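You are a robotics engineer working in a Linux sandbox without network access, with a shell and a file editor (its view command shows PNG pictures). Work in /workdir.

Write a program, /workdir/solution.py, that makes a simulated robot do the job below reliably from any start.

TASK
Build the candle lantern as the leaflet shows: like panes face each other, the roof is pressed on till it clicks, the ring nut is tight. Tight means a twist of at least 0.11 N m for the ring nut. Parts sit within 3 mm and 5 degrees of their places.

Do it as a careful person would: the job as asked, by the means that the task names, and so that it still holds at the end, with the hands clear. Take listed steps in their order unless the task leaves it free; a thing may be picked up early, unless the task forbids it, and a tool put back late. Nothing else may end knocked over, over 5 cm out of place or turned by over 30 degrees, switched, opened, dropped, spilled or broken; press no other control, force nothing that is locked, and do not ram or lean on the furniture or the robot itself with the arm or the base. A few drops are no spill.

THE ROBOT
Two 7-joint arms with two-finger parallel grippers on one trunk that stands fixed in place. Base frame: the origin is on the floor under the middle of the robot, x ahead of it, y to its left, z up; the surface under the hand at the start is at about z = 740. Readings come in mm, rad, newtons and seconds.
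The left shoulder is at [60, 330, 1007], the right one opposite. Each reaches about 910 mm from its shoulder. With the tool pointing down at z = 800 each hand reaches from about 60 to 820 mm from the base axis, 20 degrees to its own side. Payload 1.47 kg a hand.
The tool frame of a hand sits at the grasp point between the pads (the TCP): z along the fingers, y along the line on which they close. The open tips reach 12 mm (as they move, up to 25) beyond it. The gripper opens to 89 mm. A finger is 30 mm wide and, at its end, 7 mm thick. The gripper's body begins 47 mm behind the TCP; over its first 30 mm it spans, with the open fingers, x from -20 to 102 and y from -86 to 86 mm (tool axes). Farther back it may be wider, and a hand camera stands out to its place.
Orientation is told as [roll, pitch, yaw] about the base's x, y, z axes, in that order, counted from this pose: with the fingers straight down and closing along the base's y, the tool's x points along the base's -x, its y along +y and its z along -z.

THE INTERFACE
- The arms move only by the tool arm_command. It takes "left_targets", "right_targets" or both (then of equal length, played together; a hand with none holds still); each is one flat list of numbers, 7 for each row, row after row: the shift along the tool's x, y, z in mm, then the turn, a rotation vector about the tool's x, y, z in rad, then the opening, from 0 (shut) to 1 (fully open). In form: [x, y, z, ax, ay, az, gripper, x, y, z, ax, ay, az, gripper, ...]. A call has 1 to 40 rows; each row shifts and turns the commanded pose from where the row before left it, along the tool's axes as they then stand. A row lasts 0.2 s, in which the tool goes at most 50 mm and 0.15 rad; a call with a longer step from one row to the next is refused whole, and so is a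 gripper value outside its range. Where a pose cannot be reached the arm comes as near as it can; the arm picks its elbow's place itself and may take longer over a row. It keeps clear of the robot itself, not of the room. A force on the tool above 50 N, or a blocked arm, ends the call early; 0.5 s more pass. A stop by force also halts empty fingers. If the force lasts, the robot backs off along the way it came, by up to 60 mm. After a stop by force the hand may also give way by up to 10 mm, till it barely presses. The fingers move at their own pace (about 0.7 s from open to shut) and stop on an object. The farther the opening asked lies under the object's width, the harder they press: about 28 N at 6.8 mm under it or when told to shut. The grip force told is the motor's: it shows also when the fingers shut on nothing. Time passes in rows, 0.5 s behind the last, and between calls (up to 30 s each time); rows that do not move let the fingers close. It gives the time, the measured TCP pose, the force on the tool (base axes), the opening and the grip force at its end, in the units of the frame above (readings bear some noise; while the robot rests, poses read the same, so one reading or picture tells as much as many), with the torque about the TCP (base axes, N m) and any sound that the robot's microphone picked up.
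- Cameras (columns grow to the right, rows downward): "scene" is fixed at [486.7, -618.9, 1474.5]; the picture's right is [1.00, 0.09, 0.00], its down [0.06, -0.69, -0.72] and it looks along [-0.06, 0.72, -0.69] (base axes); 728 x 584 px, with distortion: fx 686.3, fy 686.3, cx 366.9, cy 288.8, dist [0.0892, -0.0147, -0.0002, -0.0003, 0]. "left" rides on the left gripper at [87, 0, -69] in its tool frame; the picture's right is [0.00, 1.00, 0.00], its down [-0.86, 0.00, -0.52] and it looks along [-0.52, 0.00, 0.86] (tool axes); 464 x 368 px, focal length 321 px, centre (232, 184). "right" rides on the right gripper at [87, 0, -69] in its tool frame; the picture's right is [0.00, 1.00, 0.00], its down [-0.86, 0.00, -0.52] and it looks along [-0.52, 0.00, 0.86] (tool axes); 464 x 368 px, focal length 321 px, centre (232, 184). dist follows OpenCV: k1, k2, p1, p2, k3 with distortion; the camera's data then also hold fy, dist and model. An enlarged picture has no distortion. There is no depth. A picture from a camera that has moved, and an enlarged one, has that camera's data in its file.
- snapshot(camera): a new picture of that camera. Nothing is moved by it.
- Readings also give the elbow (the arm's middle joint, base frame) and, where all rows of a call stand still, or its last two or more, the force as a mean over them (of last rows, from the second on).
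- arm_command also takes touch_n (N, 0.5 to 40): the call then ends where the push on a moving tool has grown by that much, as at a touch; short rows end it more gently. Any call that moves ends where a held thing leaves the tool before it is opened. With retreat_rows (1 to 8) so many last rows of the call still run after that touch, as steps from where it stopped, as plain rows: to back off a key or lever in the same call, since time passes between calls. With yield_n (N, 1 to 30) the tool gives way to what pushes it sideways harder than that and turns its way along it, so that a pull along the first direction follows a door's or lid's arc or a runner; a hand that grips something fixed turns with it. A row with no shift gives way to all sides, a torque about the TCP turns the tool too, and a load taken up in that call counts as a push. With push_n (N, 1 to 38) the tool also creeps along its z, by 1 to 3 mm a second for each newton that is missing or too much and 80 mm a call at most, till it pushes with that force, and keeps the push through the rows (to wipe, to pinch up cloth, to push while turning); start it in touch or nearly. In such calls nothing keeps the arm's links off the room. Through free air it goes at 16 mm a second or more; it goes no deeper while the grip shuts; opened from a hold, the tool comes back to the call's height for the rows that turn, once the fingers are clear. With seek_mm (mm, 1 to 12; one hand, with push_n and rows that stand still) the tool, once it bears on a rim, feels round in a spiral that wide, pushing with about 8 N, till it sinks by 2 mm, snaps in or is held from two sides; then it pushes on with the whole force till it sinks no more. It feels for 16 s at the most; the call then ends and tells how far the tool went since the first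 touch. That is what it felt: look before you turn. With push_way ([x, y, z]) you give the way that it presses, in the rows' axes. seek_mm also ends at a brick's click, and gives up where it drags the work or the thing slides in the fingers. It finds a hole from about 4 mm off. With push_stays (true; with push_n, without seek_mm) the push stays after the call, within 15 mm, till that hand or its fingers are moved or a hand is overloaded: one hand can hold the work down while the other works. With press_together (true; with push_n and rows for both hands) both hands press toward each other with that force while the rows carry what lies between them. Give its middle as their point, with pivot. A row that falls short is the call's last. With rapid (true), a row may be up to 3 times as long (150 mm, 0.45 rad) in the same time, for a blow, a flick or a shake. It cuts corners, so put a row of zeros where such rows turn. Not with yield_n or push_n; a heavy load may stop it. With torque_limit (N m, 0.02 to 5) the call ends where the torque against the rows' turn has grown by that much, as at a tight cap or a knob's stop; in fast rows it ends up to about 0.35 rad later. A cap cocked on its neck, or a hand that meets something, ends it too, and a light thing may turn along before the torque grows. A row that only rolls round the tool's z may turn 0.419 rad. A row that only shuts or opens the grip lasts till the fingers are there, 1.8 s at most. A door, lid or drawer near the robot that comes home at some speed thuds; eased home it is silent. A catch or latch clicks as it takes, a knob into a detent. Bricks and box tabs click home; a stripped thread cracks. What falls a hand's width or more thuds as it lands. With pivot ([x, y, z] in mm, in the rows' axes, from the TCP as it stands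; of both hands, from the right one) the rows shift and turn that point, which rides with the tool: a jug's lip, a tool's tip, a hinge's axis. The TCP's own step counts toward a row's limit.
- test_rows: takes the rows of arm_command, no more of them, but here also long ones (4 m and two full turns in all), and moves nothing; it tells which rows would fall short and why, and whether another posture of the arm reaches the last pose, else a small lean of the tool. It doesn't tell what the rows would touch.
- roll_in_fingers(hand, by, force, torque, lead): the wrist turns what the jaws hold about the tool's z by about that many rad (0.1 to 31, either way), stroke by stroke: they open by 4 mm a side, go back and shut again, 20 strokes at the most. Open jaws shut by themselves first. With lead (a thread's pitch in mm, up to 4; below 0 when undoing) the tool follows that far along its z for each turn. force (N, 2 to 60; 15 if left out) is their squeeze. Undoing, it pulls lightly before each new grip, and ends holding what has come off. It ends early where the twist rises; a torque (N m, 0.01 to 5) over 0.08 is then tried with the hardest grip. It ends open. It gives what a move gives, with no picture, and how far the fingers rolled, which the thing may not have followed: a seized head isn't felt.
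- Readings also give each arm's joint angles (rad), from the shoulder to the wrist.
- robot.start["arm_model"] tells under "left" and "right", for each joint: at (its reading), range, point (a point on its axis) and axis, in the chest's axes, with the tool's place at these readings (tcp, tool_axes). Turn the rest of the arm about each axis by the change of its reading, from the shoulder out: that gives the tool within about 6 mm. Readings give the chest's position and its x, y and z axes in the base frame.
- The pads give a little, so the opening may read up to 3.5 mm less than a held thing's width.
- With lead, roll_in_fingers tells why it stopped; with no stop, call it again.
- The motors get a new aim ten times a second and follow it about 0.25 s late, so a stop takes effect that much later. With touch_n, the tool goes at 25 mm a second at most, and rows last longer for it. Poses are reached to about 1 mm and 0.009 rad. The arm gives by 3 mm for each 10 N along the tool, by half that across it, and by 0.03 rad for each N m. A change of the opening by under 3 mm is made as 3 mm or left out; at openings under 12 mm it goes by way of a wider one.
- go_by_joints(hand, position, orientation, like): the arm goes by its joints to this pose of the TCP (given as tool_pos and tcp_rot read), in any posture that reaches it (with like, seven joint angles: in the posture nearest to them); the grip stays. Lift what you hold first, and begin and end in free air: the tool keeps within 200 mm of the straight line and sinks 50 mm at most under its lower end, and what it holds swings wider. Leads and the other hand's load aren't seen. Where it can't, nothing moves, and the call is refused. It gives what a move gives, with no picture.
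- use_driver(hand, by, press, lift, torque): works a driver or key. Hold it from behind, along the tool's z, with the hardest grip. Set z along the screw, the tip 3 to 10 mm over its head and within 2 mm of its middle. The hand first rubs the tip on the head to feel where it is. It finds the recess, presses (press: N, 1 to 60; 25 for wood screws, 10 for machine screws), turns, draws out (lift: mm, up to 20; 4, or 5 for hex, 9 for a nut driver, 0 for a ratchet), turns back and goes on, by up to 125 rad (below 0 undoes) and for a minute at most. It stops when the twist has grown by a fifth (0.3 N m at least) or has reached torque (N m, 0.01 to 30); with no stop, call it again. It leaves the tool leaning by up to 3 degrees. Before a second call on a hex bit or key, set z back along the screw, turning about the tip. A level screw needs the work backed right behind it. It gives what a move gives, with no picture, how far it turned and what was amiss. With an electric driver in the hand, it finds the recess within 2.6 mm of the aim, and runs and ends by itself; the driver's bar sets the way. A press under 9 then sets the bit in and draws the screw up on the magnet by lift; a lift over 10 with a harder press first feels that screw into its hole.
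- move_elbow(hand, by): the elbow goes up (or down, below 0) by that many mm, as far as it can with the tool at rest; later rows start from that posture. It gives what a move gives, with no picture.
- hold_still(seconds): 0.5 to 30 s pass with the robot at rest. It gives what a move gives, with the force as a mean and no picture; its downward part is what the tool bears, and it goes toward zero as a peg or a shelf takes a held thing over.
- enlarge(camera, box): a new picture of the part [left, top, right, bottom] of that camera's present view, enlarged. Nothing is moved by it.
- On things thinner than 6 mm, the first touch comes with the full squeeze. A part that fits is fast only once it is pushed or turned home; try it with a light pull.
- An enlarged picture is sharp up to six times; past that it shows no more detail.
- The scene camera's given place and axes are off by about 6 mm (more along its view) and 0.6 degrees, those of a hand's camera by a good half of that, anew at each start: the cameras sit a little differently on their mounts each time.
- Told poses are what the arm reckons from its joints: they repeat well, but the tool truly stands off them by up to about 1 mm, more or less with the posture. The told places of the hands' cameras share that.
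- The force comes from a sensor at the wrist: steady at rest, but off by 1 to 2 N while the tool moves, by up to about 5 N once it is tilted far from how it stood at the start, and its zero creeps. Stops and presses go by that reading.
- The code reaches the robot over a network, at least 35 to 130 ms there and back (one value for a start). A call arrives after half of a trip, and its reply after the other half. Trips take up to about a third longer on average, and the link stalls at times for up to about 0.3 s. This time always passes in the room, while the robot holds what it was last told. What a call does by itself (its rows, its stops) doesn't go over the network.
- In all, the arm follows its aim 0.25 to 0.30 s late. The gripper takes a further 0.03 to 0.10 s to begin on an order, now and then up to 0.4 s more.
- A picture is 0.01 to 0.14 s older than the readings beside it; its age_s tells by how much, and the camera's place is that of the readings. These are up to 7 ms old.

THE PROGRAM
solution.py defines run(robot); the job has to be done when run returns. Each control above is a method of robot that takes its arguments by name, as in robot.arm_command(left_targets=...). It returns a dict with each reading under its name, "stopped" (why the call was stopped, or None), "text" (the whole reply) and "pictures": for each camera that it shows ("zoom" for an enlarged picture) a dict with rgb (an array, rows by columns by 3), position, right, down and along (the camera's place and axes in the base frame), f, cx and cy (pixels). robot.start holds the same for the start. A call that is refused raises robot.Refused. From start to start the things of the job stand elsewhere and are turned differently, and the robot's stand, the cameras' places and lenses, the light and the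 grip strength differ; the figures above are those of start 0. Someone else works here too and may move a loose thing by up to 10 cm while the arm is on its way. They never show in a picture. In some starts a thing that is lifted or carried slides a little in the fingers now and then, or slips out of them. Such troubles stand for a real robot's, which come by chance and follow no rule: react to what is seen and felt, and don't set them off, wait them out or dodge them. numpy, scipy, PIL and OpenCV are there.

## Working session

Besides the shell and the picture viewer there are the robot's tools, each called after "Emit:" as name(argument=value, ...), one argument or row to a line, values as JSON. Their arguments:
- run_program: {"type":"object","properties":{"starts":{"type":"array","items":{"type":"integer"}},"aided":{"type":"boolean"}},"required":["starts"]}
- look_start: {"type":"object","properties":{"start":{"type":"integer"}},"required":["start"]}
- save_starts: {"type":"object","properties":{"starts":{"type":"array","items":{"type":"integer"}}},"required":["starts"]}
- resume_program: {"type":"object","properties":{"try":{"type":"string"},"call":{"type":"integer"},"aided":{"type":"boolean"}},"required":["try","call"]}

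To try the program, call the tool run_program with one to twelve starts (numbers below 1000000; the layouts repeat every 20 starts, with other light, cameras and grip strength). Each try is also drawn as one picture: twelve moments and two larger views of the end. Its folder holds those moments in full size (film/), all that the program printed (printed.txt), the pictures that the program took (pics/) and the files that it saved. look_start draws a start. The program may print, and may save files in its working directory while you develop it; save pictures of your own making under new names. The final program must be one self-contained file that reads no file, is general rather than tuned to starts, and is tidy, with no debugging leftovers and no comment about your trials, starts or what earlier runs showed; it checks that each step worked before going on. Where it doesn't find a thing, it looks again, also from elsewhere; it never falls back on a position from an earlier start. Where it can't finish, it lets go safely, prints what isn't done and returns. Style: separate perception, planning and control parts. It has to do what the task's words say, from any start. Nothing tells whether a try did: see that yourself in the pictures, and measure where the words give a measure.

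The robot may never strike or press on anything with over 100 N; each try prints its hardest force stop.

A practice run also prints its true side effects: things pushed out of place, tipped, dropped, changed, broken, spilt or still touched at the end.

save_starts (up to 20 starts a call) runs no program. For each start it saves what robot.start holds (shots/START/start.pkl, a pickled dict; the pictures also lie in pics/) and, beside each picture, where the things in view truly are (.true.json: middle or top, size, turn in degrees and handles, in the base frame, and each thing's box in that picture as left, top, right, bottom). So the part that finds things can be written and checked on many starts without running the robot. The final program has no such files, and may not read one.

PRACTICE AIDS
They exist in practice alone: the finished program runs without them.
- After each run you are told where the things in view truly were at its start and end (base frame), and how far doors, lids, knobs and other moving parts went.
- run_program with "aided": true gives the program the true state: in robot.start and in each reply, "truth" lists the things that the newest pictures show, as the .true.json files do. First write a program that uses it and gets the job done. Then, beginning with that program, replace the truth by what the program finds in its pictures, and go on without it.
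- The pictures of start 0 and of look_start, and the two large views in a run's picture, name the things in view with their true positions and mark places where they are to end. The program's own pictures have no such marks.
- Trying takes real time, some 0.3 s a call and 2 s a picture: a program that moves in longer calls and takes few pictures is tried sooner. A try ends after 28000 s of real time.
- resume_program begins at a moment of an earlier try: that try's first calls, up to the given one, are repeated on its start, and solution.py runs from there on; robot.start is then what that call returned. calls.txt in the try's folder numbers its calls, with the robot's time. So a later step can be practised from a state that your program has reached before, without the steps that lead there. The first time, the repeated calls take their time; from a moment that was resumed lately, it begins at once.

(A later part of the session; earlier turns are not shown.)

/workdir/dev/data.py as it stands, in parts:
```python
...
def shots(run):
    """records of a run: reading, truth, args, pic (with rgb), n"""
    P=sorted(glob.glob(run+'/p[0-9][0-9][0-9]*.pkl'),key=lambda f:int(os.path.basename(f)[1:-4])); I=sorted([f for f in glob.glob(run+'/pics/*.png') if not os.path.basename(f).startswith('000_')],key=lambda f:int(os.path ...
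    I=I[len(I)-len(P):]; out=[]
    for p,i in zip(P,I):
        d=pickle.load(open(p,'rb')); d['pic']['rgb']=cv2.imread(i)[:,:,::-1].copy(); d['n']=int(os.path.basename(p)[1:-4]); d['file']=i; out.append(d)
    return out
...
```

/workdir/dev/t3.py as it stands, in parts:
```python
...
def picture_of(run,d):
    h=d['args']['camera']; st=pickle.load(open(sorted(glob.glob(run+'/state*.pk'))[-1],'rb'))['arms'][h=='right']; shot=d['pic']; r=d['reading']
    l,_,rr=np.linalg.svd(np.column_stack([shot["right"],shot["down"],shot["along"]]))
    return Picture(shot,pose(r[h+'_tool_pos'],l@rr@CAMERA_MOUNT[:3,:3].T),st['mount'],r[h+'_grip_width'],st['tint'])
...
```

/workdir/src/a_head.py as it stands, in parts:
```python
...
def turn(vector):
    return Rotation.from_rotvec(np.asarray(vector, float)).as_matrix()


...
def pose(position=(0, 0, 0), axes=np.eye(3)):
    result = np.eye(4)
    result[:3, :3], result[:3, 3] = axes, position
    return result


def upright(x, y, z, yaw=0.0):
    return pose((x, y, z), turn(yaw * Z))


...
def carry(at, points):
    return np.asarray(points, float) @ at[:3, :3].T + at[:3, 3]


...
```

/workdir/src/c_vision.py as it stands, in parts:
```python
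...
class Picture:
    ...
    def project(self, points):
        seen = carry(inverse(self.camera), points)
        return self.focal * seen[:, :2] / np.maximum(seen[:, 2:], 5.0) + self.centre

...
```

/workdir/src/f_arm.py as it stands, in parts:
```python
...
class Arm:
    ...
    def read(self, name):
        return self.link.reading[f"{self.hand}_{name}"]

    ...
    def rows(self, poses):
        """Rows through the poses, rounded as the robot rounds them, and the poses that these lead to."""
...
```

View /workdir/view/a.png

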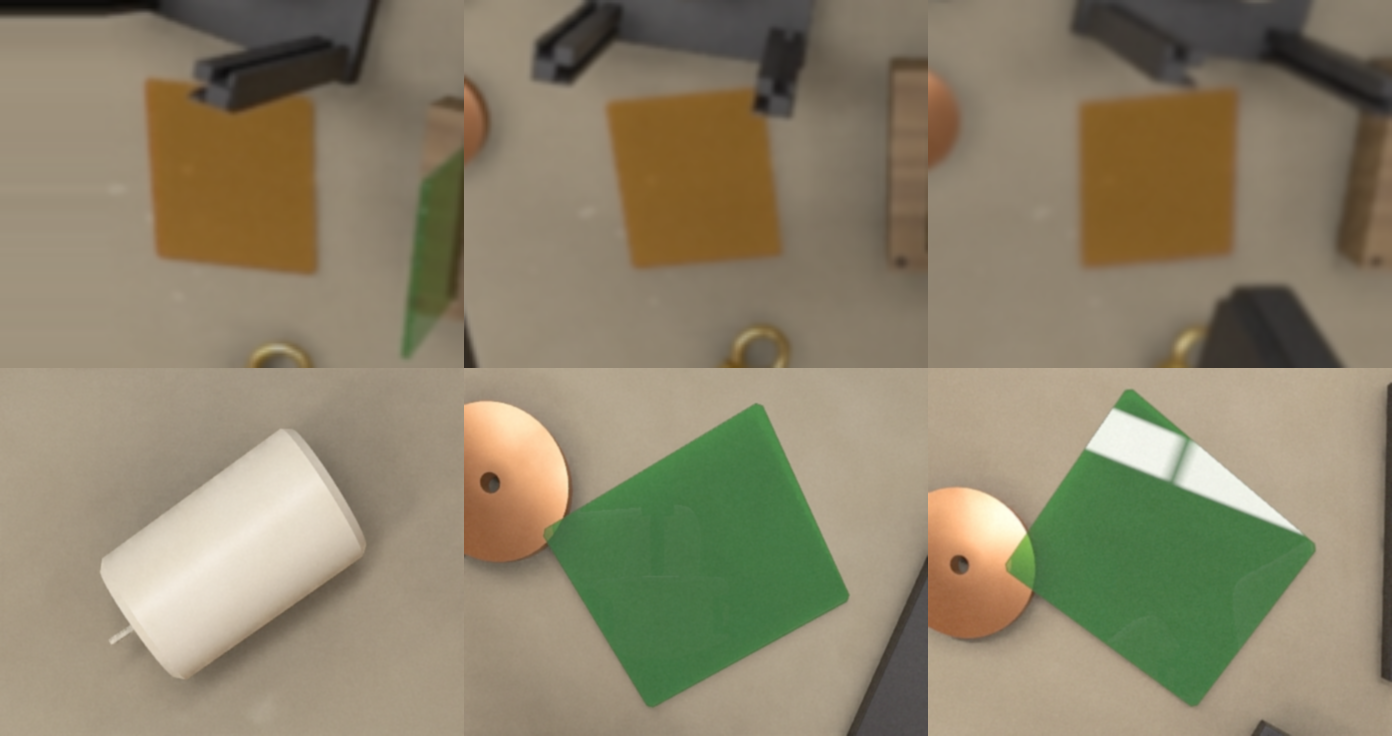

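```bash
cd /workdir && cat > /tmp/v.py <<'E'
exec(open('/workdir/dev/s1.py').read().split("if __name__=='__main__'")[0])
g=lambda a:(255*(np.clip(a,0,255)/255)**.7).astype(np.uint8)
run='runs/032_start3'; S={d['n']:d for d in shots(run)}; rows=[]
for n,at in ((317,upright(499.83,-152.48,743.82,np.radians(-108.1))),(354,upright(474.52,-97.86,744.58,np.radians(-19.1)))):
    p=picture_of(run,S[n]); at=at@pose(axes=turn(np.pi/2*X)); row=[]
    for cx,cz in ((-40.5,0),(40.5,0),(-40.5,93),(40.5,93)):
        u,v=np.meshgrid(np.linspace(-8,8,240),np.linspace(8,-8,240)); pts=np.column_stack([cx+u.ravel(),0*u.ravel()+1.5,cz+v.ravel()])
        sp=p.project(carry(at,pts)).astype(np.float32).reshape(240,240,2); im=g(cv2.remap(S[n]['pic']['rgb'].astype(np.float32),sp[...,0],sp[...,1],cv2.INTER_CUBIC)).copy()
        cv2.line(im,(120,0),(120,240),(255,255,0)); cv2.line(im,(0,120),(240,120),(255,255,0)); row.append(im)
    rows.append(np.hstack(row))
cv2.imwrite('view/a.png',np.vstack(rows)[:,:,::-1])
E
python3 /tmp/v.py
```

```text
(no output)
```

View /workdir/view/a.png

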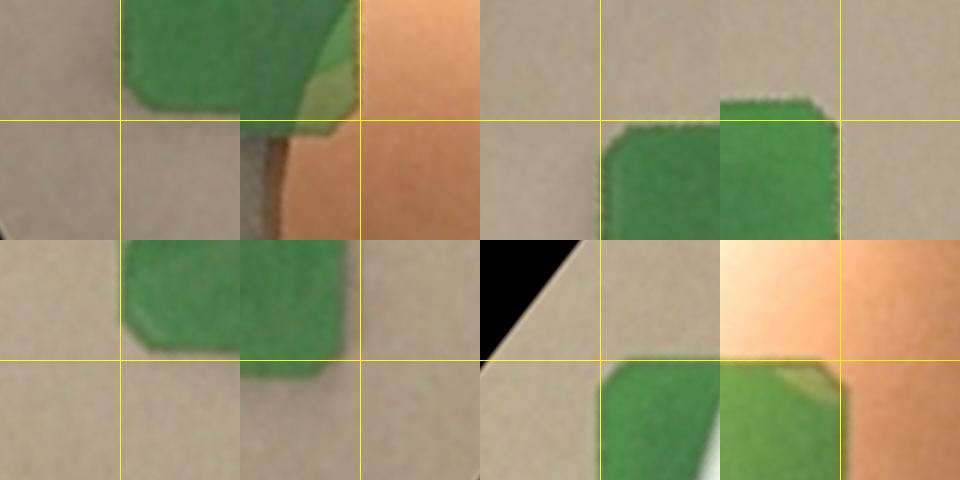

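```bash
cd /workdir && wc -l src/*.py && cat mk.sh && cat src/a_head.py src/b_solid.py
```

```text
   85 src/a_head.py
  131 src/b_solid.py
  420 src/c_vision.py
  300 src/d_bench.py
  230 src/e_plan.py
  261 src/f_arm.py
  365 src/g_job.py
 1792 total
#!/bin/bash
# mk.sh [extra dev files]: development build;  mk.sh final: the program alone
cd /workdir
if [ "$1" = final ]; then cat src/*.py > solution.py; else cat src/*.py dev/dbg.py "$@" > solution.py; fi
python3 -m py_compile solution.py && wc -l solution.py
"""Builds the candle lantern of the leaflet: cup, candle, panes, roof, cowl and ring nut.

Units are mm, rad and N. A pose is a 4 x 4 matrix in the base frame unless it says otherwise.
"""
import itertools
from collections import namedtuple
from functools import cache, cached_property

import cv2
import numpy as np
from scipy.spatial import ConvexHull
from scipy.spatial.transform import Rotation

# ======================================================================================
# Geometry
# ======================================================================================

X, Y, Z = np.eye(3)
HANDS = ("left", "right")
TOOL_DOWN = np.diag([-1.0, 1.0, -1.0])


def turn(vector):
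    return Rotation.from_rotvec(np.asarray(vector, float)).as_matrix()


def turn_vector(matrix):
    return Rotation.from_matrix(matrix[:3, :3]).as_rotvec()


def pose(position=(0, 0, 0), axes=np.eye(3)):
    result = np.eye(4)
    result[:3, :3], result[:3, 3] = axes, position
    return result


def upright(x, y, z, yaw=0.0):
    return pose((x, y, z), turn(yaw * Z))


def inverse(at):
    return pose(-at[:3, :3].T @ at[:3, 3], at[:3, :3].T)


def carry(at, points):
    return np.asarray(points, float) @ at[:3, :3].T + at[:3, 3]


def shifted(at, by):
    return pose(at[:3, 3] + by, at[:3, :3])


def turned(at, point, yaw):
    """A pose turned about the vertical through a point."""
    return upright(point[0], point[1], 0, yaw) @ pose((-point[0], -point[1], 0)) @ at


def yaw_of(at):
    return np.arctan2(at[1, 0], at[0, 0])


def tilt_of(at):
    return np.arccos(np.clip(at[2, 2], -1, 1))


def wrap(angle, period=2 * np.pi):
    return (angle + period / 2) % period - period / 2


def apart(a, b):
    """Distance and angle between two poses."""
    return np.linalg.norm(a[:3, 3] - b[:3, 3]), np.linalg.norm(turn_vector(a[:3, :3].T @ b[:3, :3]))


def tool_pose(position, heading, lean=(0, 0, 0)):
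    """A hand leant from straight down and turned about the vertical; at heading 0 its camera is on the robot's side."""
    return pose(position, turn(heading * Z) @ turn(lean) @ TOOL_DOWN)


def heading_and_lean(tool):
    _, _, z, w = Rotation.from_matrix(tool[:3, :3] @ TOOL_DOWN).as_quat()
    heading = wrap(2 * np.arctan2(z, w))
    return heading, turn_vector(turn(-heading * Z) @ tool[:3, :3] @ TOOL_DOWN)


# ======================================================================================
# Shapes: every part is a union of convex pieces, with its foot at z = 0
# ======================================================================================

class Solid:
    def __init__(self, pieces):
        self.pieces = [np.asarray(piece, float) for piece in pieces]
        self.points = np.vstack(self.pieces)
        ends = np.cumsum([len(piece) for piece in self.pieces])
        self.spans = list(zip(np.r_[0, ends[:-1]], ends))
        self.middle = (self.points.min(0) + self.points.max(0)) / 2

    @cached_property
    def faces(self):
        return np.unique(ConvexHull(self.points).equations.round(4), axis=0)

    def distance(self, points):
        """Lower bound of each point's distance from the solid's hull; negative inside."""
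        return (points @ self.faces[:, :3].T + self.faces[:, 3]).max(1)


def loft(*levels):
    """Corners of a stack of rectangles, each given as (x0, x1, y0, y1, z)."""
    return np.array([(x, y, z) for x0, x1, y0, y1, z in levels for x in (x0, x1) for y in (y0, y1)], float)


def block(x0, x1, y0, y1, z0, z1):
    return loft((x0, x1, y0, y1, z0), (x0, x1, y0, y1, z1))


def lathe(*levels, sides=40):
    """Corners of a round body, given as (radius, z) levels."""
    angles = np.arange(sides) * 2 * np.pi / sides
    return np.array([(r * np.cos(a), r * np.sin(a), z) for r, z in levels for a in angles])


def hoop(radius, thickness, height, segments=20):
    """Convex segments of a ring that stands in the x-z plane."""
    section = lathe((thickness / 2, 0), sides=10) + radius * X
    cuts = [section @ turn(a * Y).T + height * Z for a in np.linspace(0, 2 * np.pi, segments + 1)]
    return [np.vstack(pair) for pair in zip(cuts, cuts[1:])]


def square(half, z):
    return -half, half, -half, half, z


def post_pieces():
    lip = loft((36.2, 41.2, 47.9, 52.2, 12), (36.2, 41.2, 47.9, 52.2, 104.6), (36.2, 41.2, 49.4, 51, 108))
    return [loft((41, 52.2, 41, 52.2, 12), (41, 52.2, 41, 52.2, 104.6), (42.8, 51, 42.8, 51, 108)),
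            loft((36.2, 44.2, 36.2, 44.2, 12), (36.2, 44.2, 36.2, 44.2, 104.6), (36.2, 42.7, 36.2, 42.7, 108)),
            lip, lip[:, [1, 0, 2]]]


QUARTERS = np.arange(4) * np.pi / 2
BASE = Solid([loft(square(55, 0), square(55, 11.8))])
POST = Solid(post_pieces())
FRAME = Solid(BASE.pieces + [piece @ turn(yaw * Z).T for yaw in QUARTERS for piece in POST.pieces])
CUP = Solid([lathe((19.2, 0), (20.05, 1), (20.05, 28))])
CANDLE = Solid([lathe((16, 0), (17.03, 1.5), (17.03, 52.4), (15, 54))])
PANE = Solid([loft(*((-x, x, -1.5, 1.5, z) for x, z in ((38.5, 0), (40.5, 4), (40.5, 91), (38.5, 93))))])
ROOF = Solid([loft(square(55.6, 0), square(55.6, 10.3), square(25, 34.3)), lathe((22, 34.3), (22, 56))])
STUD = Solid([lathe((3, 56), (3, 76), sides=8)])
COWL = Solid([lathe((28.05, 0), (28.05, 9), (5, 12))])
NUT = Solid([lathe((11.02, 0), (11.02, 10.8), (6.7, 13.6))] + hoop(13.05, 6.2, 27.5))
RACK = Solid([block(-52.5, 52.5, -100, 100, 0, 24)])
RACK_SLOTS = (-78, -26, 26, 78)
RACK_FLOOR = 6.0

# `symmetry` is the turn after which the upright part looks the same, 0 for a round one; `rests` are its poses on the
# table, the usual one first.
Kind = namedtuple("Kind", "name solid colour symmetry rests")
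ON_FOOT = np.eye(4)
NUT_ON_SIDE = pose((0, 21.2, 13.6), turn(np.radians(105) * X))
CANDLE_ON_SIDE = pose((0, 27, 17), turn(np.pi / 2 * X))
PANE_FLAT = pose((0, 46.5, 1.5), turn(np.pi / 2 * X))
KINDS = {kind.name: kind for kind in (
    Kind("frame", FRAME, "dark", np.pi / 2, [ON_FOOT]),
    Kind("roof", ROOF, "dark", np.pi / 2, [ON_FOOT]),
    Kind("cup", CUP, "brass", 0, [ON_FOOT]),
    Kind("candle", CANDLE, "pale", 0, [ON_FOOT, CANDLE_ON_SIDE]),
    Kind("cowl", COWL, "copper", 0, [ON_FOOT]),
    Kind("nut", NUT, "brass", np.pi, [NUT_ON_SIDE, ON_FOOT]),
    Kind("rack", RACK, "rack", np.pi, [ON_FOOT]),
    Kind("orange pane", PANE, "orange", np.pi, [PANE_FLAT]),
    Kind("green pane", PANE, "green", np.pi, [PANE_FLAT]))}

ORDER = ["cup", "candle", "orange pane", "orange pane", "green pane", "green pane", "roof", "cowl", "nut"]

# Heights of a part's foot in the frame: when it is home, and where it may first meet something on its way in.
Seat = namedtuple("Seat", "home mouth")
SEATS = {CUP: Seat(6.5, 11.8), CANDLE: Seat(9.0, 34.5), PANE: Seat(11.8, 108.0),
         ROOF: Seat(100.0, 108.0), COWL: Seat(156.0, 176.0), NUT: Seat(168.0, 176.0)}
PANE_OFFSET = 46.05

TABLE = 740.0
FULL_OPENING = 88.9


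def finger_advance(width):
    """How much farther the finger tips reach at this opening than when fully open."""
    return np.sqrt(55.0 ** 2 - (width / 2 - 9) ** 2) - 42.04


def finger_reach(width):
    return 12.0 + finger_advance(width)


def both_fingers(pieces, width):
    pieces = [piece + (0, width / 2, finger_advance(width)) for piece in pieces]
    return pieces + [piece * (1, -1, 1) for piece in pieces]


def finger_plate(half_width, y0, y1, tip, corner):
    outline = [(side * (half_width - corner + corner * np.cos(a)), tip - corner + corner * np.sin(a))
               for side in (1, -1) for a in np.linspace(0, np.pi / 2, 5)]
    return np.array([(x, y, z) for x, z in outline + [(half_width, -25), (-half_width, -25)] for y in (y0, y1)])


def finger_tips(width):
    """The pads and their plates in the tool frame, exact enough to calibrate a camera on."""
    return Solid(both_fingers([finger_plate(14.76, 0.08, 2.5, 10.72, 2.87),
                               finger_plate(16.02, 2.08, 7.03, 11.97, 3.94)], width))


def finger_roots(width):
    """Bounds of the fingers' backs and links in the tool frame."""
    return Solid(both_fingers([block(-17, 17, 5, 14, -27, -4), block(-20, 20, -2, 23, -42, -24),
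                               block(-20, 20, 8, 40, -56, -36)], width))
```

```bash
cd /workdir && cat src/c_vision.py
```

```text
# ======================================================================================
# Perception: pictures, colours, and fitting a shape's outline to a picture
# ======================================================================================

CAMERA_TILT = 0.54323
CAMERA_MOUNT = pose((86.6, 0, -69.5), np.column_stack([Y, turn(-CAMERA_TILT * Y) @ -X, turn(-CAMERA_TILT * Y) @ Z]))
PICTURE_SIZE = np.array([464, 368])

Fit = namedtuple("Fit", "pose quality count")


def ramp(value, zero, one):
    return np.clip((value - zero) / (one - zero), 0, 1)


def log_colours(rgb):
    """Redness, yellowness and brightness, as log ratios that shading leaves alone."""
    log = np.log(rgb + 12.0)
    return log[..., 0] - log[..., 1], log[..., 1] - log[..., 2], log.mean(-1)


def commonest_tint(rgb):
    """Redness and yellowness of the surface that fills most of a picture."""
    tints = np.column_stack([channel.ravel() for channel in log_colours(cv2.blur(rgb, (5, 5))[::3, ::3])[:2]])
    counts, reds, yellows = np.histogram2d(*tints.T, bins=np.arange(-0.2, 0.6, 0.01))
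    counts[:, yellows[:-1] < 0.09] = 0
    red, yellow = np.unravel_index(cv2.GaussianBlur(counts, (0, 0), 1.0).argmax(), counts.shape)
    near = np.linalg.norm(tints - (reds[red], yellows[yellow]), axis=1) < 0.04
    return np.median(tints[near], axis=0)


def disc(radius):
    return cv2.getStructuringElement(cv2.MORPH_ELLIPSE, (2 * int(radius) + 1,) * 2)


def hulls(pixels, solid):
    """For each convex piece, the indices of the corners that form its outline."""
    return [start + cv2.convexHull(pixels[start:end].astype(np.float32), returnPoints=False)[:, 0]
            for start, end in solid.spans]


def paint(pixels, solid, shape):
    mask = np.zeros(shape, np.uint8)
    for hull in hulls(pixels, solid):
        cv2.fillConvexPoly(mask, np.round(np.clip(pixels[hull], -2e4, 2e4) * 16).astype(np.int32), 1, cv2.LINE_8, 4)
    return mask


class Picture:
    """A picture with its camera's pose; `hidden` marks what the hand's own fingers cover."""

    def __init__(self, shot, tool, mount, width, tint):
        self.rgb = cv2.GaussianBlur(shot["rgb"].astype(np.float32), (0, 0), 0.8)
        self.shape = self.rgb.shape[:2]
        self.focal = shot["f"]
        self.centre = np.array([shot["cx"], shot["cy"]]) - 0.5
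        self.tool, self.camera, self.width, self.tint = tool, tool @ mount, width, tint

    def project(self, points):
        seen = carry(inverse(self.camera), points)
        return self.focal * seen[:, :2] / np.maximum(seen[:, 2:], 5.0) + self.centre

    def on_level(self, pixels, z):
        pixels = np.atleast_2d(pixels)
        rays = np.column_stack([(pixels - self.centre) / self.focal, np.ones(len(pixels))]) @ self.camera[:3, :3].T
        return self.camera[:3, 3] + rays * (z - self.camera[2, 3]) / np.minimum(rays[:, 2:], -0.05)

    def scale(self, point):
        """Pixels per mm at a point."""
        return self.focal / max(carry(inverse(self.camera), point)[2], 20.0)

    def shows(self, points):
        spots = self.project(points).round().astype(int)
        return np.all((spots >= 0) & (spots < self.shape[::-1])) and not self.hidden[spots[:, 1], spots[:, 0]].any()

    def sample(self, image, points):
        """An image's values where the points appear."""
        spots = self.project(points).astype(np.float32)
        return cv2.remap(image, spots[None, :, 0], spots[None, :, 1], cv2.INTER_LINEAR, borderMode=cv2.BORDER_REPLICATE)[0]

    def silhouette(self, solid, at):
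        return paint(self.project(carry(at, solid.points)), solid, self.shape)

    @cached_property
    def hidden(self):
        fingers = Solid(finger_tips(self.width).pieces + finger_roots(self.width).pieces)
        return cv2.dilate(self.silhouette(fingers, self.tool), disc(2 + self.focal / 250))

    @cached_property
    def colours(self):
        """Redness, yellowness and brightness, counted from the table's."""
        red, yellow, bright = log_colours(self.rgb)
        red, yellow = red - self.tint[0], yellow - self.tint[1]
        table = (np.hypot(red, yellow) < 0.05).astype(np.float32)
        usual = np.median(bright[table > 0]) if table.mean() > 0.02 else np.percentile(bright, 85)
        size = (int(self.focal / 4),) * 2
        local = (cv2.blur(table * bright, size) + 0.02 * usual) / (cv2.blur(table, size) + 0.02)
        return red, yellow, bright - local

    def likeness(self, colour):
        """For each pixel, from 0 to 1, how well it has the named colour."""
        red, yellow, bright = self.colours
        hue, strength = np.degrees(np.arctan2(yellow, red)), np.hypot(red, yellow)

        def tinted(low, high, least):
            return ramp(hue, low - 4, low + 4) * ramp(hue, high + 4, high - 4) * ramp(strength, 0.7 * least, 1.3 * least)

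        if colour == "dark":
            return np.maximum(ramp(yellow, -0.06, -0.12) * ramp(bright, -0.05, -0.25),
                              ramp(bright, -0.7, -1.0) * ramp(yellow, 0.12, 0.04))
        if colour == "pale":
            return ramp(bright - 4 * yellow, 0.15, 0.35) * ramp(bright, -0.45, -0.25) * ramp(strength, 0.3, 0.22)
        if colour == "table":
            return ramp(strength, 0.075, 0.045) * ramp(bright, -0.7, -0.5)
        return tinted(*{"brass": (61, 100, 0.27), "copper": (10, 50, 0.28), "orange": (30, 62, 0.42),
                        "green": (100, 170, 0.25), "rack": (5, 170, 0.09)}[colour])

    def contrast(self, colour):
        """A picture that is higher on things of that colour than on what lies round them."""
        if colour == "dark":
            return -self.rgb.mean(2) / 100
        red, yellow, bright = self.colours
        return {"pale": 0.5 * bright - 3 * np.abs(yellow + 0.12), "brass": yellow, "copper": red, "green": yellow - red,
                "orange": red + yellow, "rack": np.hypot(red, yellow) - 0.3 * bright}[colour].astype(np.float32)


def outline(picture, solid, at, hidden):
    """Evenly spaced points of the solid's visible outline: their place on the solid, pixel and normal."""
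    pixels = picture.project(carry(at, solid.points))
    points, normals = [], []
    for start in hulls(pixels, solid):
        end = np.roll(start, -1)
        sides = pixels[end] - pixels[start]
        lengths = np.linalg.norm(sides, axis=1) + 1e-9
        passed = np.r_[0, np.cumsum(lengths)]
        marks = np.arange(2.0, min(passed[-1], 8000), 4.0)
        side = np.searchsorted(passed, marks) - 1
        share = ((marks - passed[side]) / lengths[side])[:, None]
        points.append(solid.points[start[side]] * (1 - share) + solid.points[end[side]] * share)
        normals.append(sides[side][:, ::-1] * (1, -1) / lengths[side, None])
    points, normals = np.vstack(points), np.vstack(normals)
    spots = picture.project(carry(at, points))
    size = np.array(picture.shape[::-1])
    covered = paint(pixels, solid, picture.shape)
    keep = np.all((spots > 4) & (spots < size - 5), axis=1)
    for mask, reach in ((hidden, 0), (hidden, 3), (covered, 1.5), (covered, 4)):
        column, row = np.clip(np.round(spots + reach * normals).astype(int), 0, size - 1).T
        keep &= mask[row, column] == 0
    return points[keep], spots[keep], normals[keep]


def nearest_edges(image, spots, normals, reach):
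    """Along each normal, the offset and strength of the best edge. A grey image has to fall outward."""
    steps = np.arange(-reach - 1, reach + 1.01, 0.5)
    grid = (spots[:, None] + steps[:, None] * normals[:, None]).astype(np.float32)
    profiles = cv2.remap(image, grid[..., 0], grid[..., 1], cv2.INTER_CUBIC, borderMode=cv2.BORDER_REPLICATE)
    falls = profiles[:, :-2] - profiles[:, 2:]
    if falls.ndim == 3:
        falls = np.linalg.norm(falls, axis=2) / 170
    steps = steps[1:-1]
    best = (falls * np.exp(-0.5 * (steps / reach) ** 2))[:, 1:-1].argmax(1) + 1
    before, peak, after = (falls[np.arange(len(best)), best + k] for k in (-1, 0, 1))
    offsets = steps[best] + 0.5 * np.clip(0.5 * (before - after) / np.minimum(before - 2 * peak + after, -1e-9), -1, 1)
    return offsets, peak


def fit_outlines(sightings, at, colour, spread, reach, about=None, tolerance=0.35):
    """Moves a pose till the outline lies on the pictures' edges.

    sightings: (picture, solid, hidden mask) triples. spread: how far the pose may be off along and about
    the axes of `about`. reach: how far (mm) to search for edges. The quality is the share of the outline
    that ends within `tolerance` (mm) of an edge.
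    """
    about = pose(at[:3, 3]) if about is None else about
    relative, spread = inverse(about) @ at, np.maximum(spread, 1e-6)
    contrasts = [picture.contrast(colour) for picture, _, _ in sightings]
    change, quality, count = np.zeros(6), 0.0, 0
    reaches = [reach, reach, reach / 2, reach / 4, reach / 8, 0, 0, 0]
    for reach in reaches:
        at = about @ pose(change[:3], turn(change[3:])) @ relative
        slopes, offsets, widths, good = [], [], [], []
        for (picture, solid, hidden), contrast in zip(sightings, contrasts):
            points, spots, normals = outline(picture, solid, at, hidden)
            if len(points) == 0:
                continue
            scale = picture.scale(carry(at, points.mean(0)))
            search = max(reach * scale, 2.5)
            offset, strength = nearest_edges(contrast if reach or colour == "dark" else picture.rgb, spots, normals, search)
            points = carry(at, points)
            seen = carry(inverse(picture.camera), points)
            pull = np.column_stack([normals, -np.sum(normals * seen[:, :2], 1) / seen[:, 2]]) * picture.focal / seen[:, 2:]
            pull = pull @ picture.camera[:3, :3].T @ about[:3, :3]
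            arms = carry(inverse(about), points) - change[:3]
            sharp = strength > 0.012
            slopes.append(np.hstack([pull, np.cross(arms, pull)])[sharp])
            offsets.append(offset[sharp])
            widths.append(np.full(sharp.sum(), search / 4))
            good.append(sharp & (np.abs(offset) < np.clip(tolerance * scale, 0.8, 1.8)))
        if sum(map(len, offsets)) < 8:
            return Fit(at, 0.0, 0)
        slopes, offsets, widths, good = map(np.concatenate, (slopes, offsets, widths, good))
        step = np.zeros(6)
        for _ in range(6):
            weights = 1 / (1 + ((offsets - slopes @ step) / widths) ** 2) / (2 * widths) ** 2
            step = np.linalg.solve(slopes.T @ (slopes * weights[:, None]) + np.diag(spread ** -2.0),
                                   slopes.T @ (weights * offsets) - change / spread ** 2)
        change, quality, count = change + step, good.mean(), len(good)
    return Fit(about @ pose(change[:3], turn(change[3:])) @ relative, quality, count)


def calibrate(shots):
    """Finds where a hand's camera really sits from (picture data, opening) pairs that show its fingers."""
    mount, widths, quality = CAMERA_MOUNT, [width for _, width in shots], 0.0

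    def sighting(shot, width):
        picture = Picture(shot, np.eye(4), mount, width, None)
        return picture, finger_tips(width), picture.silhouette(finger_roots(width), np.eye(4))

    for reach in (7.0, 2.5, 0.6, 0.6):
        sightings = [sighting(shot, width) for (shot, _), width in zip(shots, widths)]
        spread = (3, 3, 3, 0.006, 0.006, 0.006)
        fit = fit_outlines(sightings, np.eye(4), "dark", spread, reach, about=mount, tolerance=0.1)
        mount, quality = inverse(fit.pose) @ mount, fit.quality
        if reach < 3:
            for told in {width for _, width in shots}:
                same = [k for k, (_, width) in enumerate(shots) if width == told]
                correction = opening_error([sighting(shots[k][0], widths[k]) for k in same])
                for k in same:
                    widths[k] = min(widths[k] + correction, told + 0.8)
    return Fit(mount, quality, fit.count)


def opening_error(sightings):
    """By how much the fingers stand wider than their pictures were drawn."""
    slopes, offsets = [], []
    for picture, tips, hidden in sightings:
        points, spots, normals = outline(picture, tips, np.eye(4), hidden)
        if len(points):
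            advance = (finger_advance(picture.width + 0.1) - finger_advance(picture.width)) / 0.1
            wider = points + np.outer(np.sign(points[:, 1]) / 2, Y) + advance * Z
            slopes.append(np.sum((picture.project(wider) - spots) * normals, 1))
            offsets.append(nearest_edges(picture.contrast("dark"), spots, normals, 3.0)[0])
    slopes, offsets = np.concatenate(slopes), np.concatenate(offsets)
    telling = np.abs(slopes) > 1.0
    return float(np.median(offsets[telling] / slopes[telling])) if telling.any() else 0.0


# ======================================================================================
# Perception: finding things on the table
# ======================================================================================

def blobs(mask, least):
    """Masks of the connected patches of at least that many pixels, largest first."""
    _, labels, stats, _ = cv2.connectedComponentsWithStats(mask.astype(np.uint8))
    areas = stats[:, cv2.CC_STAT_AREA]
    return [labels == k for k in np.argsort(-areas) if k and areas[k] >= least]


def pixels_of(mask):
    return np.argwhere(mask)[:, ::-1]


def filled(mask):
    result = np.zeros(mask.shape, np.uint8)
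    if mask.any():
        cv2.fillConvexPoly(result, cv2.convexHull(pixels_of(mask).astype(np.int32)), 1)
    return result


def table_patches(picture):
    table = cv2.morphologyEx((picture.likeness("table") > 0.5).astype(np.uint8), cv2.MORPH_OPEN, disc(3))
    return blobs(table & (1 - picture.hidden), 2500)


def paper_patches(picture):
    """Light grey patches too large to be the candle that lie beyond the table's near edge."""
    table = np.any(table_patches(picture) or [np.zeros(picture.shape, bool)], axis=0)
    if not table.any():
        return []
    red, yellow, bright = log_colours(picture.rgb)
    paper = (yellow - picture.tint[1] < -0.065) & (bright > np.median(bright[table]) - 0.2)
    paper = cv2.morphologyEx(paper.astype(np.uint8) & (1 - picture.hidden), cv2.MORPH_OPEN, disc(1))
    near_edge = picture.on_level(pixels_of(table)[::7], TABLE)[:, 0].min()
    spots = [(patch, picture.on_level(pixels_of(patch), TABLE + 54))
             for patch in blobs(cv2.morphologyEx(paper, cv2.MORPH_CLOSE, disc(2)), 400)]
    return [patch for patch, spot in spots if np.ptp(spot, axis=0).max() > 95 and spot[:, 0].min() > near_edge + 60]


def search_area(picture):
    """The part of a picture that shows the table top, without the leaflet's drawings."""
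    area = filled(np.any(table_patches(picture) or [np.zeros(picture.shape, bool)], axis=0))
    for patch in paper_patches(picture):
        area &= 1 - filled(patch)
    return area


def agreement(picture, likeness, solid, at):
    """How well colour fills the silhouette and stops at its rim, and which share of it is in view."""
    inside = picture.silhouette(solid, at)
    if inside.sum() < 20:
        return 0.0, 0.0
    pixels = picture.project(carry(at, solid.points))
    whole = cv2.contourArea(cv2.convexHull(pixels.astype(np.float32)))
    rim = cv2.dilate(inside, disc(max(2, 5 * picture.scale(at[:3, 3])))) & (1 - inside) & (1 - picture.hidden)
    seen = inside & (1 - picture.hidden)
    if seen.sum() < 20 or rim.sum() < 10:
        return 0.0, 0.0
    share = seen.sum() / inside.sum() * min(1.0, filled(inside).sum() / whole)
    return likeness[seen > 0].mean() - likeness[rim > 0].mean(), share


def slide_into_place(picture, likeness, solid, at, reach):
    """Slides a silhouette over the picture by up to `reach` mm; gives the best score and its pose."""
    middle = carry(at, solid.middle)
    scale = picture.scale(middle)
    rim, reach = int(max(2, 5 * scale)), int(reach * scale) + 1
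    pixels = picture.project(carry(at, solid.points))
    corner = np.floor(pixels.min(0)).astype(int) - rim - 1
    size = np.ceil(pixels.max(0)).astype(int) - corner + rim + 2
    if size.max() > 900:
        return -1.0, at
    inside = paint(pixels - corner, solid, tuple(size[::-1])).astype(np.float32)
    around = cv2.dilate(inside, disc(rim)) - inside
    vote = ((2 * likeness - 1) * (1 - picture.hidden)).astype(np.float32)
    window = cv2.warpAffine(vote, np.c_[np.eye(2), reach - corner], tuple(map(int, size + 2 * reach)))
    scores = cv2.matchTemplate(window, inside / inside.sum() - around / around.sum(), cv2.TM_CCORR) / 2
    _, best, _, spot = cv2.minMaxLoc(scores)
    target = picture.on_level(picture.project([middle]) + np.array(spot) - reach, middle[2])[0]
    return best, shifted(at, target - middle)


def support(views, solid, at):
    """How well a pose explains all (picture, likeness) pairs; less where few of them show it."""
    scores, shares = np.transpose([agreement(*view, solid, at) for view in views])
    return np.average(scores, weights=shares ** 3) * min(1.0, 0.6 + shares.sum() / 2) if shares.max() > 0.45 else 0.0


def poses_on_patch(picture, likeness, patch, kind, rest):
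    """The few poses in which a thing, resting on the table in that way, best covers a patch of its colour."""
    solid, symmetry = kind.solid, kind.symmetry if rest is ON_FOOT else 2 * np.pi
    middle = carry(rest, solid.middle)
    spots = picture.on_level(pixels_of(patch), TABLE + middle[2])
    x, y, _ = picture.on_level(pixels_of(patch).mean(0), TABLE + middle[2])[0]
    reach = 0.3 * np.ptp(solid.points, axis=0).max() + 0.3 * np.ptp(spots, axis=0).max()

    def slid(starts, reach):
        found = [slide_into_place(picture, likeness, solid, at, reach) for at in starts]
        return [at for _, at in sorted(found, key=lambda entry: -entry[0])]

    yaws = np.arange(0, symmetry, np.radians(10)) if symmetry else [0.0]
    rough = slid([upright(x, y, TABLE, yaw) @ pose(-middle * (1, 1, 0)) @ rest for yaw in yaws], reach)
    return [slid([turned(at, carry(at, solid.middle), yaw) for yaw in ((-0.06, 0, 0.06) if symmetry else (0,))], 8)[0]
            for at in rough[:3]]


def search(pictures, kind, rests, areas):
    """The poses on the table, within the robot's reach, that best explain the pictures, as (score, pose), best first."""
    views = [(picture, picture.likeness(kind.colour)) for picture in pictures]
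    least = 0.12 * np.prod(np.sort(np.ptp(kind.solid.points, axis=0))[1:])
    poses = []
    for (picture, likeness), area in zip(views, areas):
        scale = picture.scale(picture.on_level(picture.centre, TABLE)[0])
        for patch in blobs((likeness > 0.5) & (area > 0) & (picture.hidden == 0), least * scale ** 2)[:6]:
            poses += [at for rest in rests for at in poses_on_patch(picture, likeness, patch, kind, rest)]
    return sorted(((support(views, kind.solid, at), at) for at in poses if np.linalg.norm(at[:2, 3]) < 850),
                  key=lambda entry: -entry[0])


def find_leaflet(pictures):
    """The leaning board as (solid, pose), from its lower edge; what is not seen of its width is added on both sides."""
    rims = [np.zeros((0, 2))]
    for picture in pictures:
        table = picture.likeness("table") > 0.5
        for patch in paper_patches(picture):
            rim = (cv2.dilate(filled(patch), disc(2)) > filled(patch)) & table
            rims.append(picture.on_level(pixels_of(rim), TABLE)[:, :2])
    rim = np.vstack(rims)
    if len(rim) < 60:
        return None

    def edge(yaw):
        along, across = (rim @ turn(yaw * Z)[:2, :2]).T
        offset = np.percentile(across, 10)
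        return yaw, offset, along[np.abs(across - offset) < 5]

    yaw, offset, along = max(map(edge, np.radians(np.arange(-130, -50))), key=lambda found: len(found[2]))
    half = max(215.0, 425.0 - np.ptp(along) / 2)
    board = Solid([loft((-half, half, 0, 193, 0), (-half, half, 131, 137, 266))])
    return board, upright(0, 0, TABLE, yaw) @ pose(((along.min() + along.max()) / 2, offset, 0))


def top_edge_support(pictures, colour, at):
    """How clearly, from 0 to 1, a pane's top edge shows in all pictures. In the frame its faces show little colour."""
    lines = [carry(at, [(x, y, 93) for x in range(-30, 31, 3)]) for y in range(-8, 9)]
    scores = []
    for picture in pictures:
        if picture.shows(lines[8]):
            contrast = picture.contrast(colour)
            across = [np.median(picture.sample(contrast, line)) for line in lines]
            scores.append(ramp(max(across[5:12]) - max(min(across), 0), 0.1, 0.4))
    return min(scores, default=0.0)


def panes_in_rack(pictures, rack):
    """(colour, pose) for each slot of the rack that holds a pane."""
    slots = [rack @ pose((0, y, RACK_FLOOR)) for y in RACK_SLOTS]
    votes, weights = np.zeros((len(slots), 2)), np.zeros(len(slots))
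    upper = Solid([block(-36, 36, -1.5, 1.5, 25, 90)])
    for picture in pictures:
        likenesses = [picture.likeness(colour) for colour in ("orange", "green")]
        covers = [picture.silhouette(PANE, slot) for slot in slots]
        for k, slot in enumerate(slots):
            others = np.any(covers[:k] + covers[k + 1:], axis=0)
            own = (picture.silhouette(upper, slot) > 0) & ~others & (picture.hidden == 0)
            votes[k] += [likeness[own].sum() for likeness in likenesses]
            weights[k] += own.sum()
    return [(("orange", "green")[vote.argmax()], slot) for vote, weight, slot in zip(votes, weights, slots)
            if vote.max() > 0.3 * weight > 0]
```

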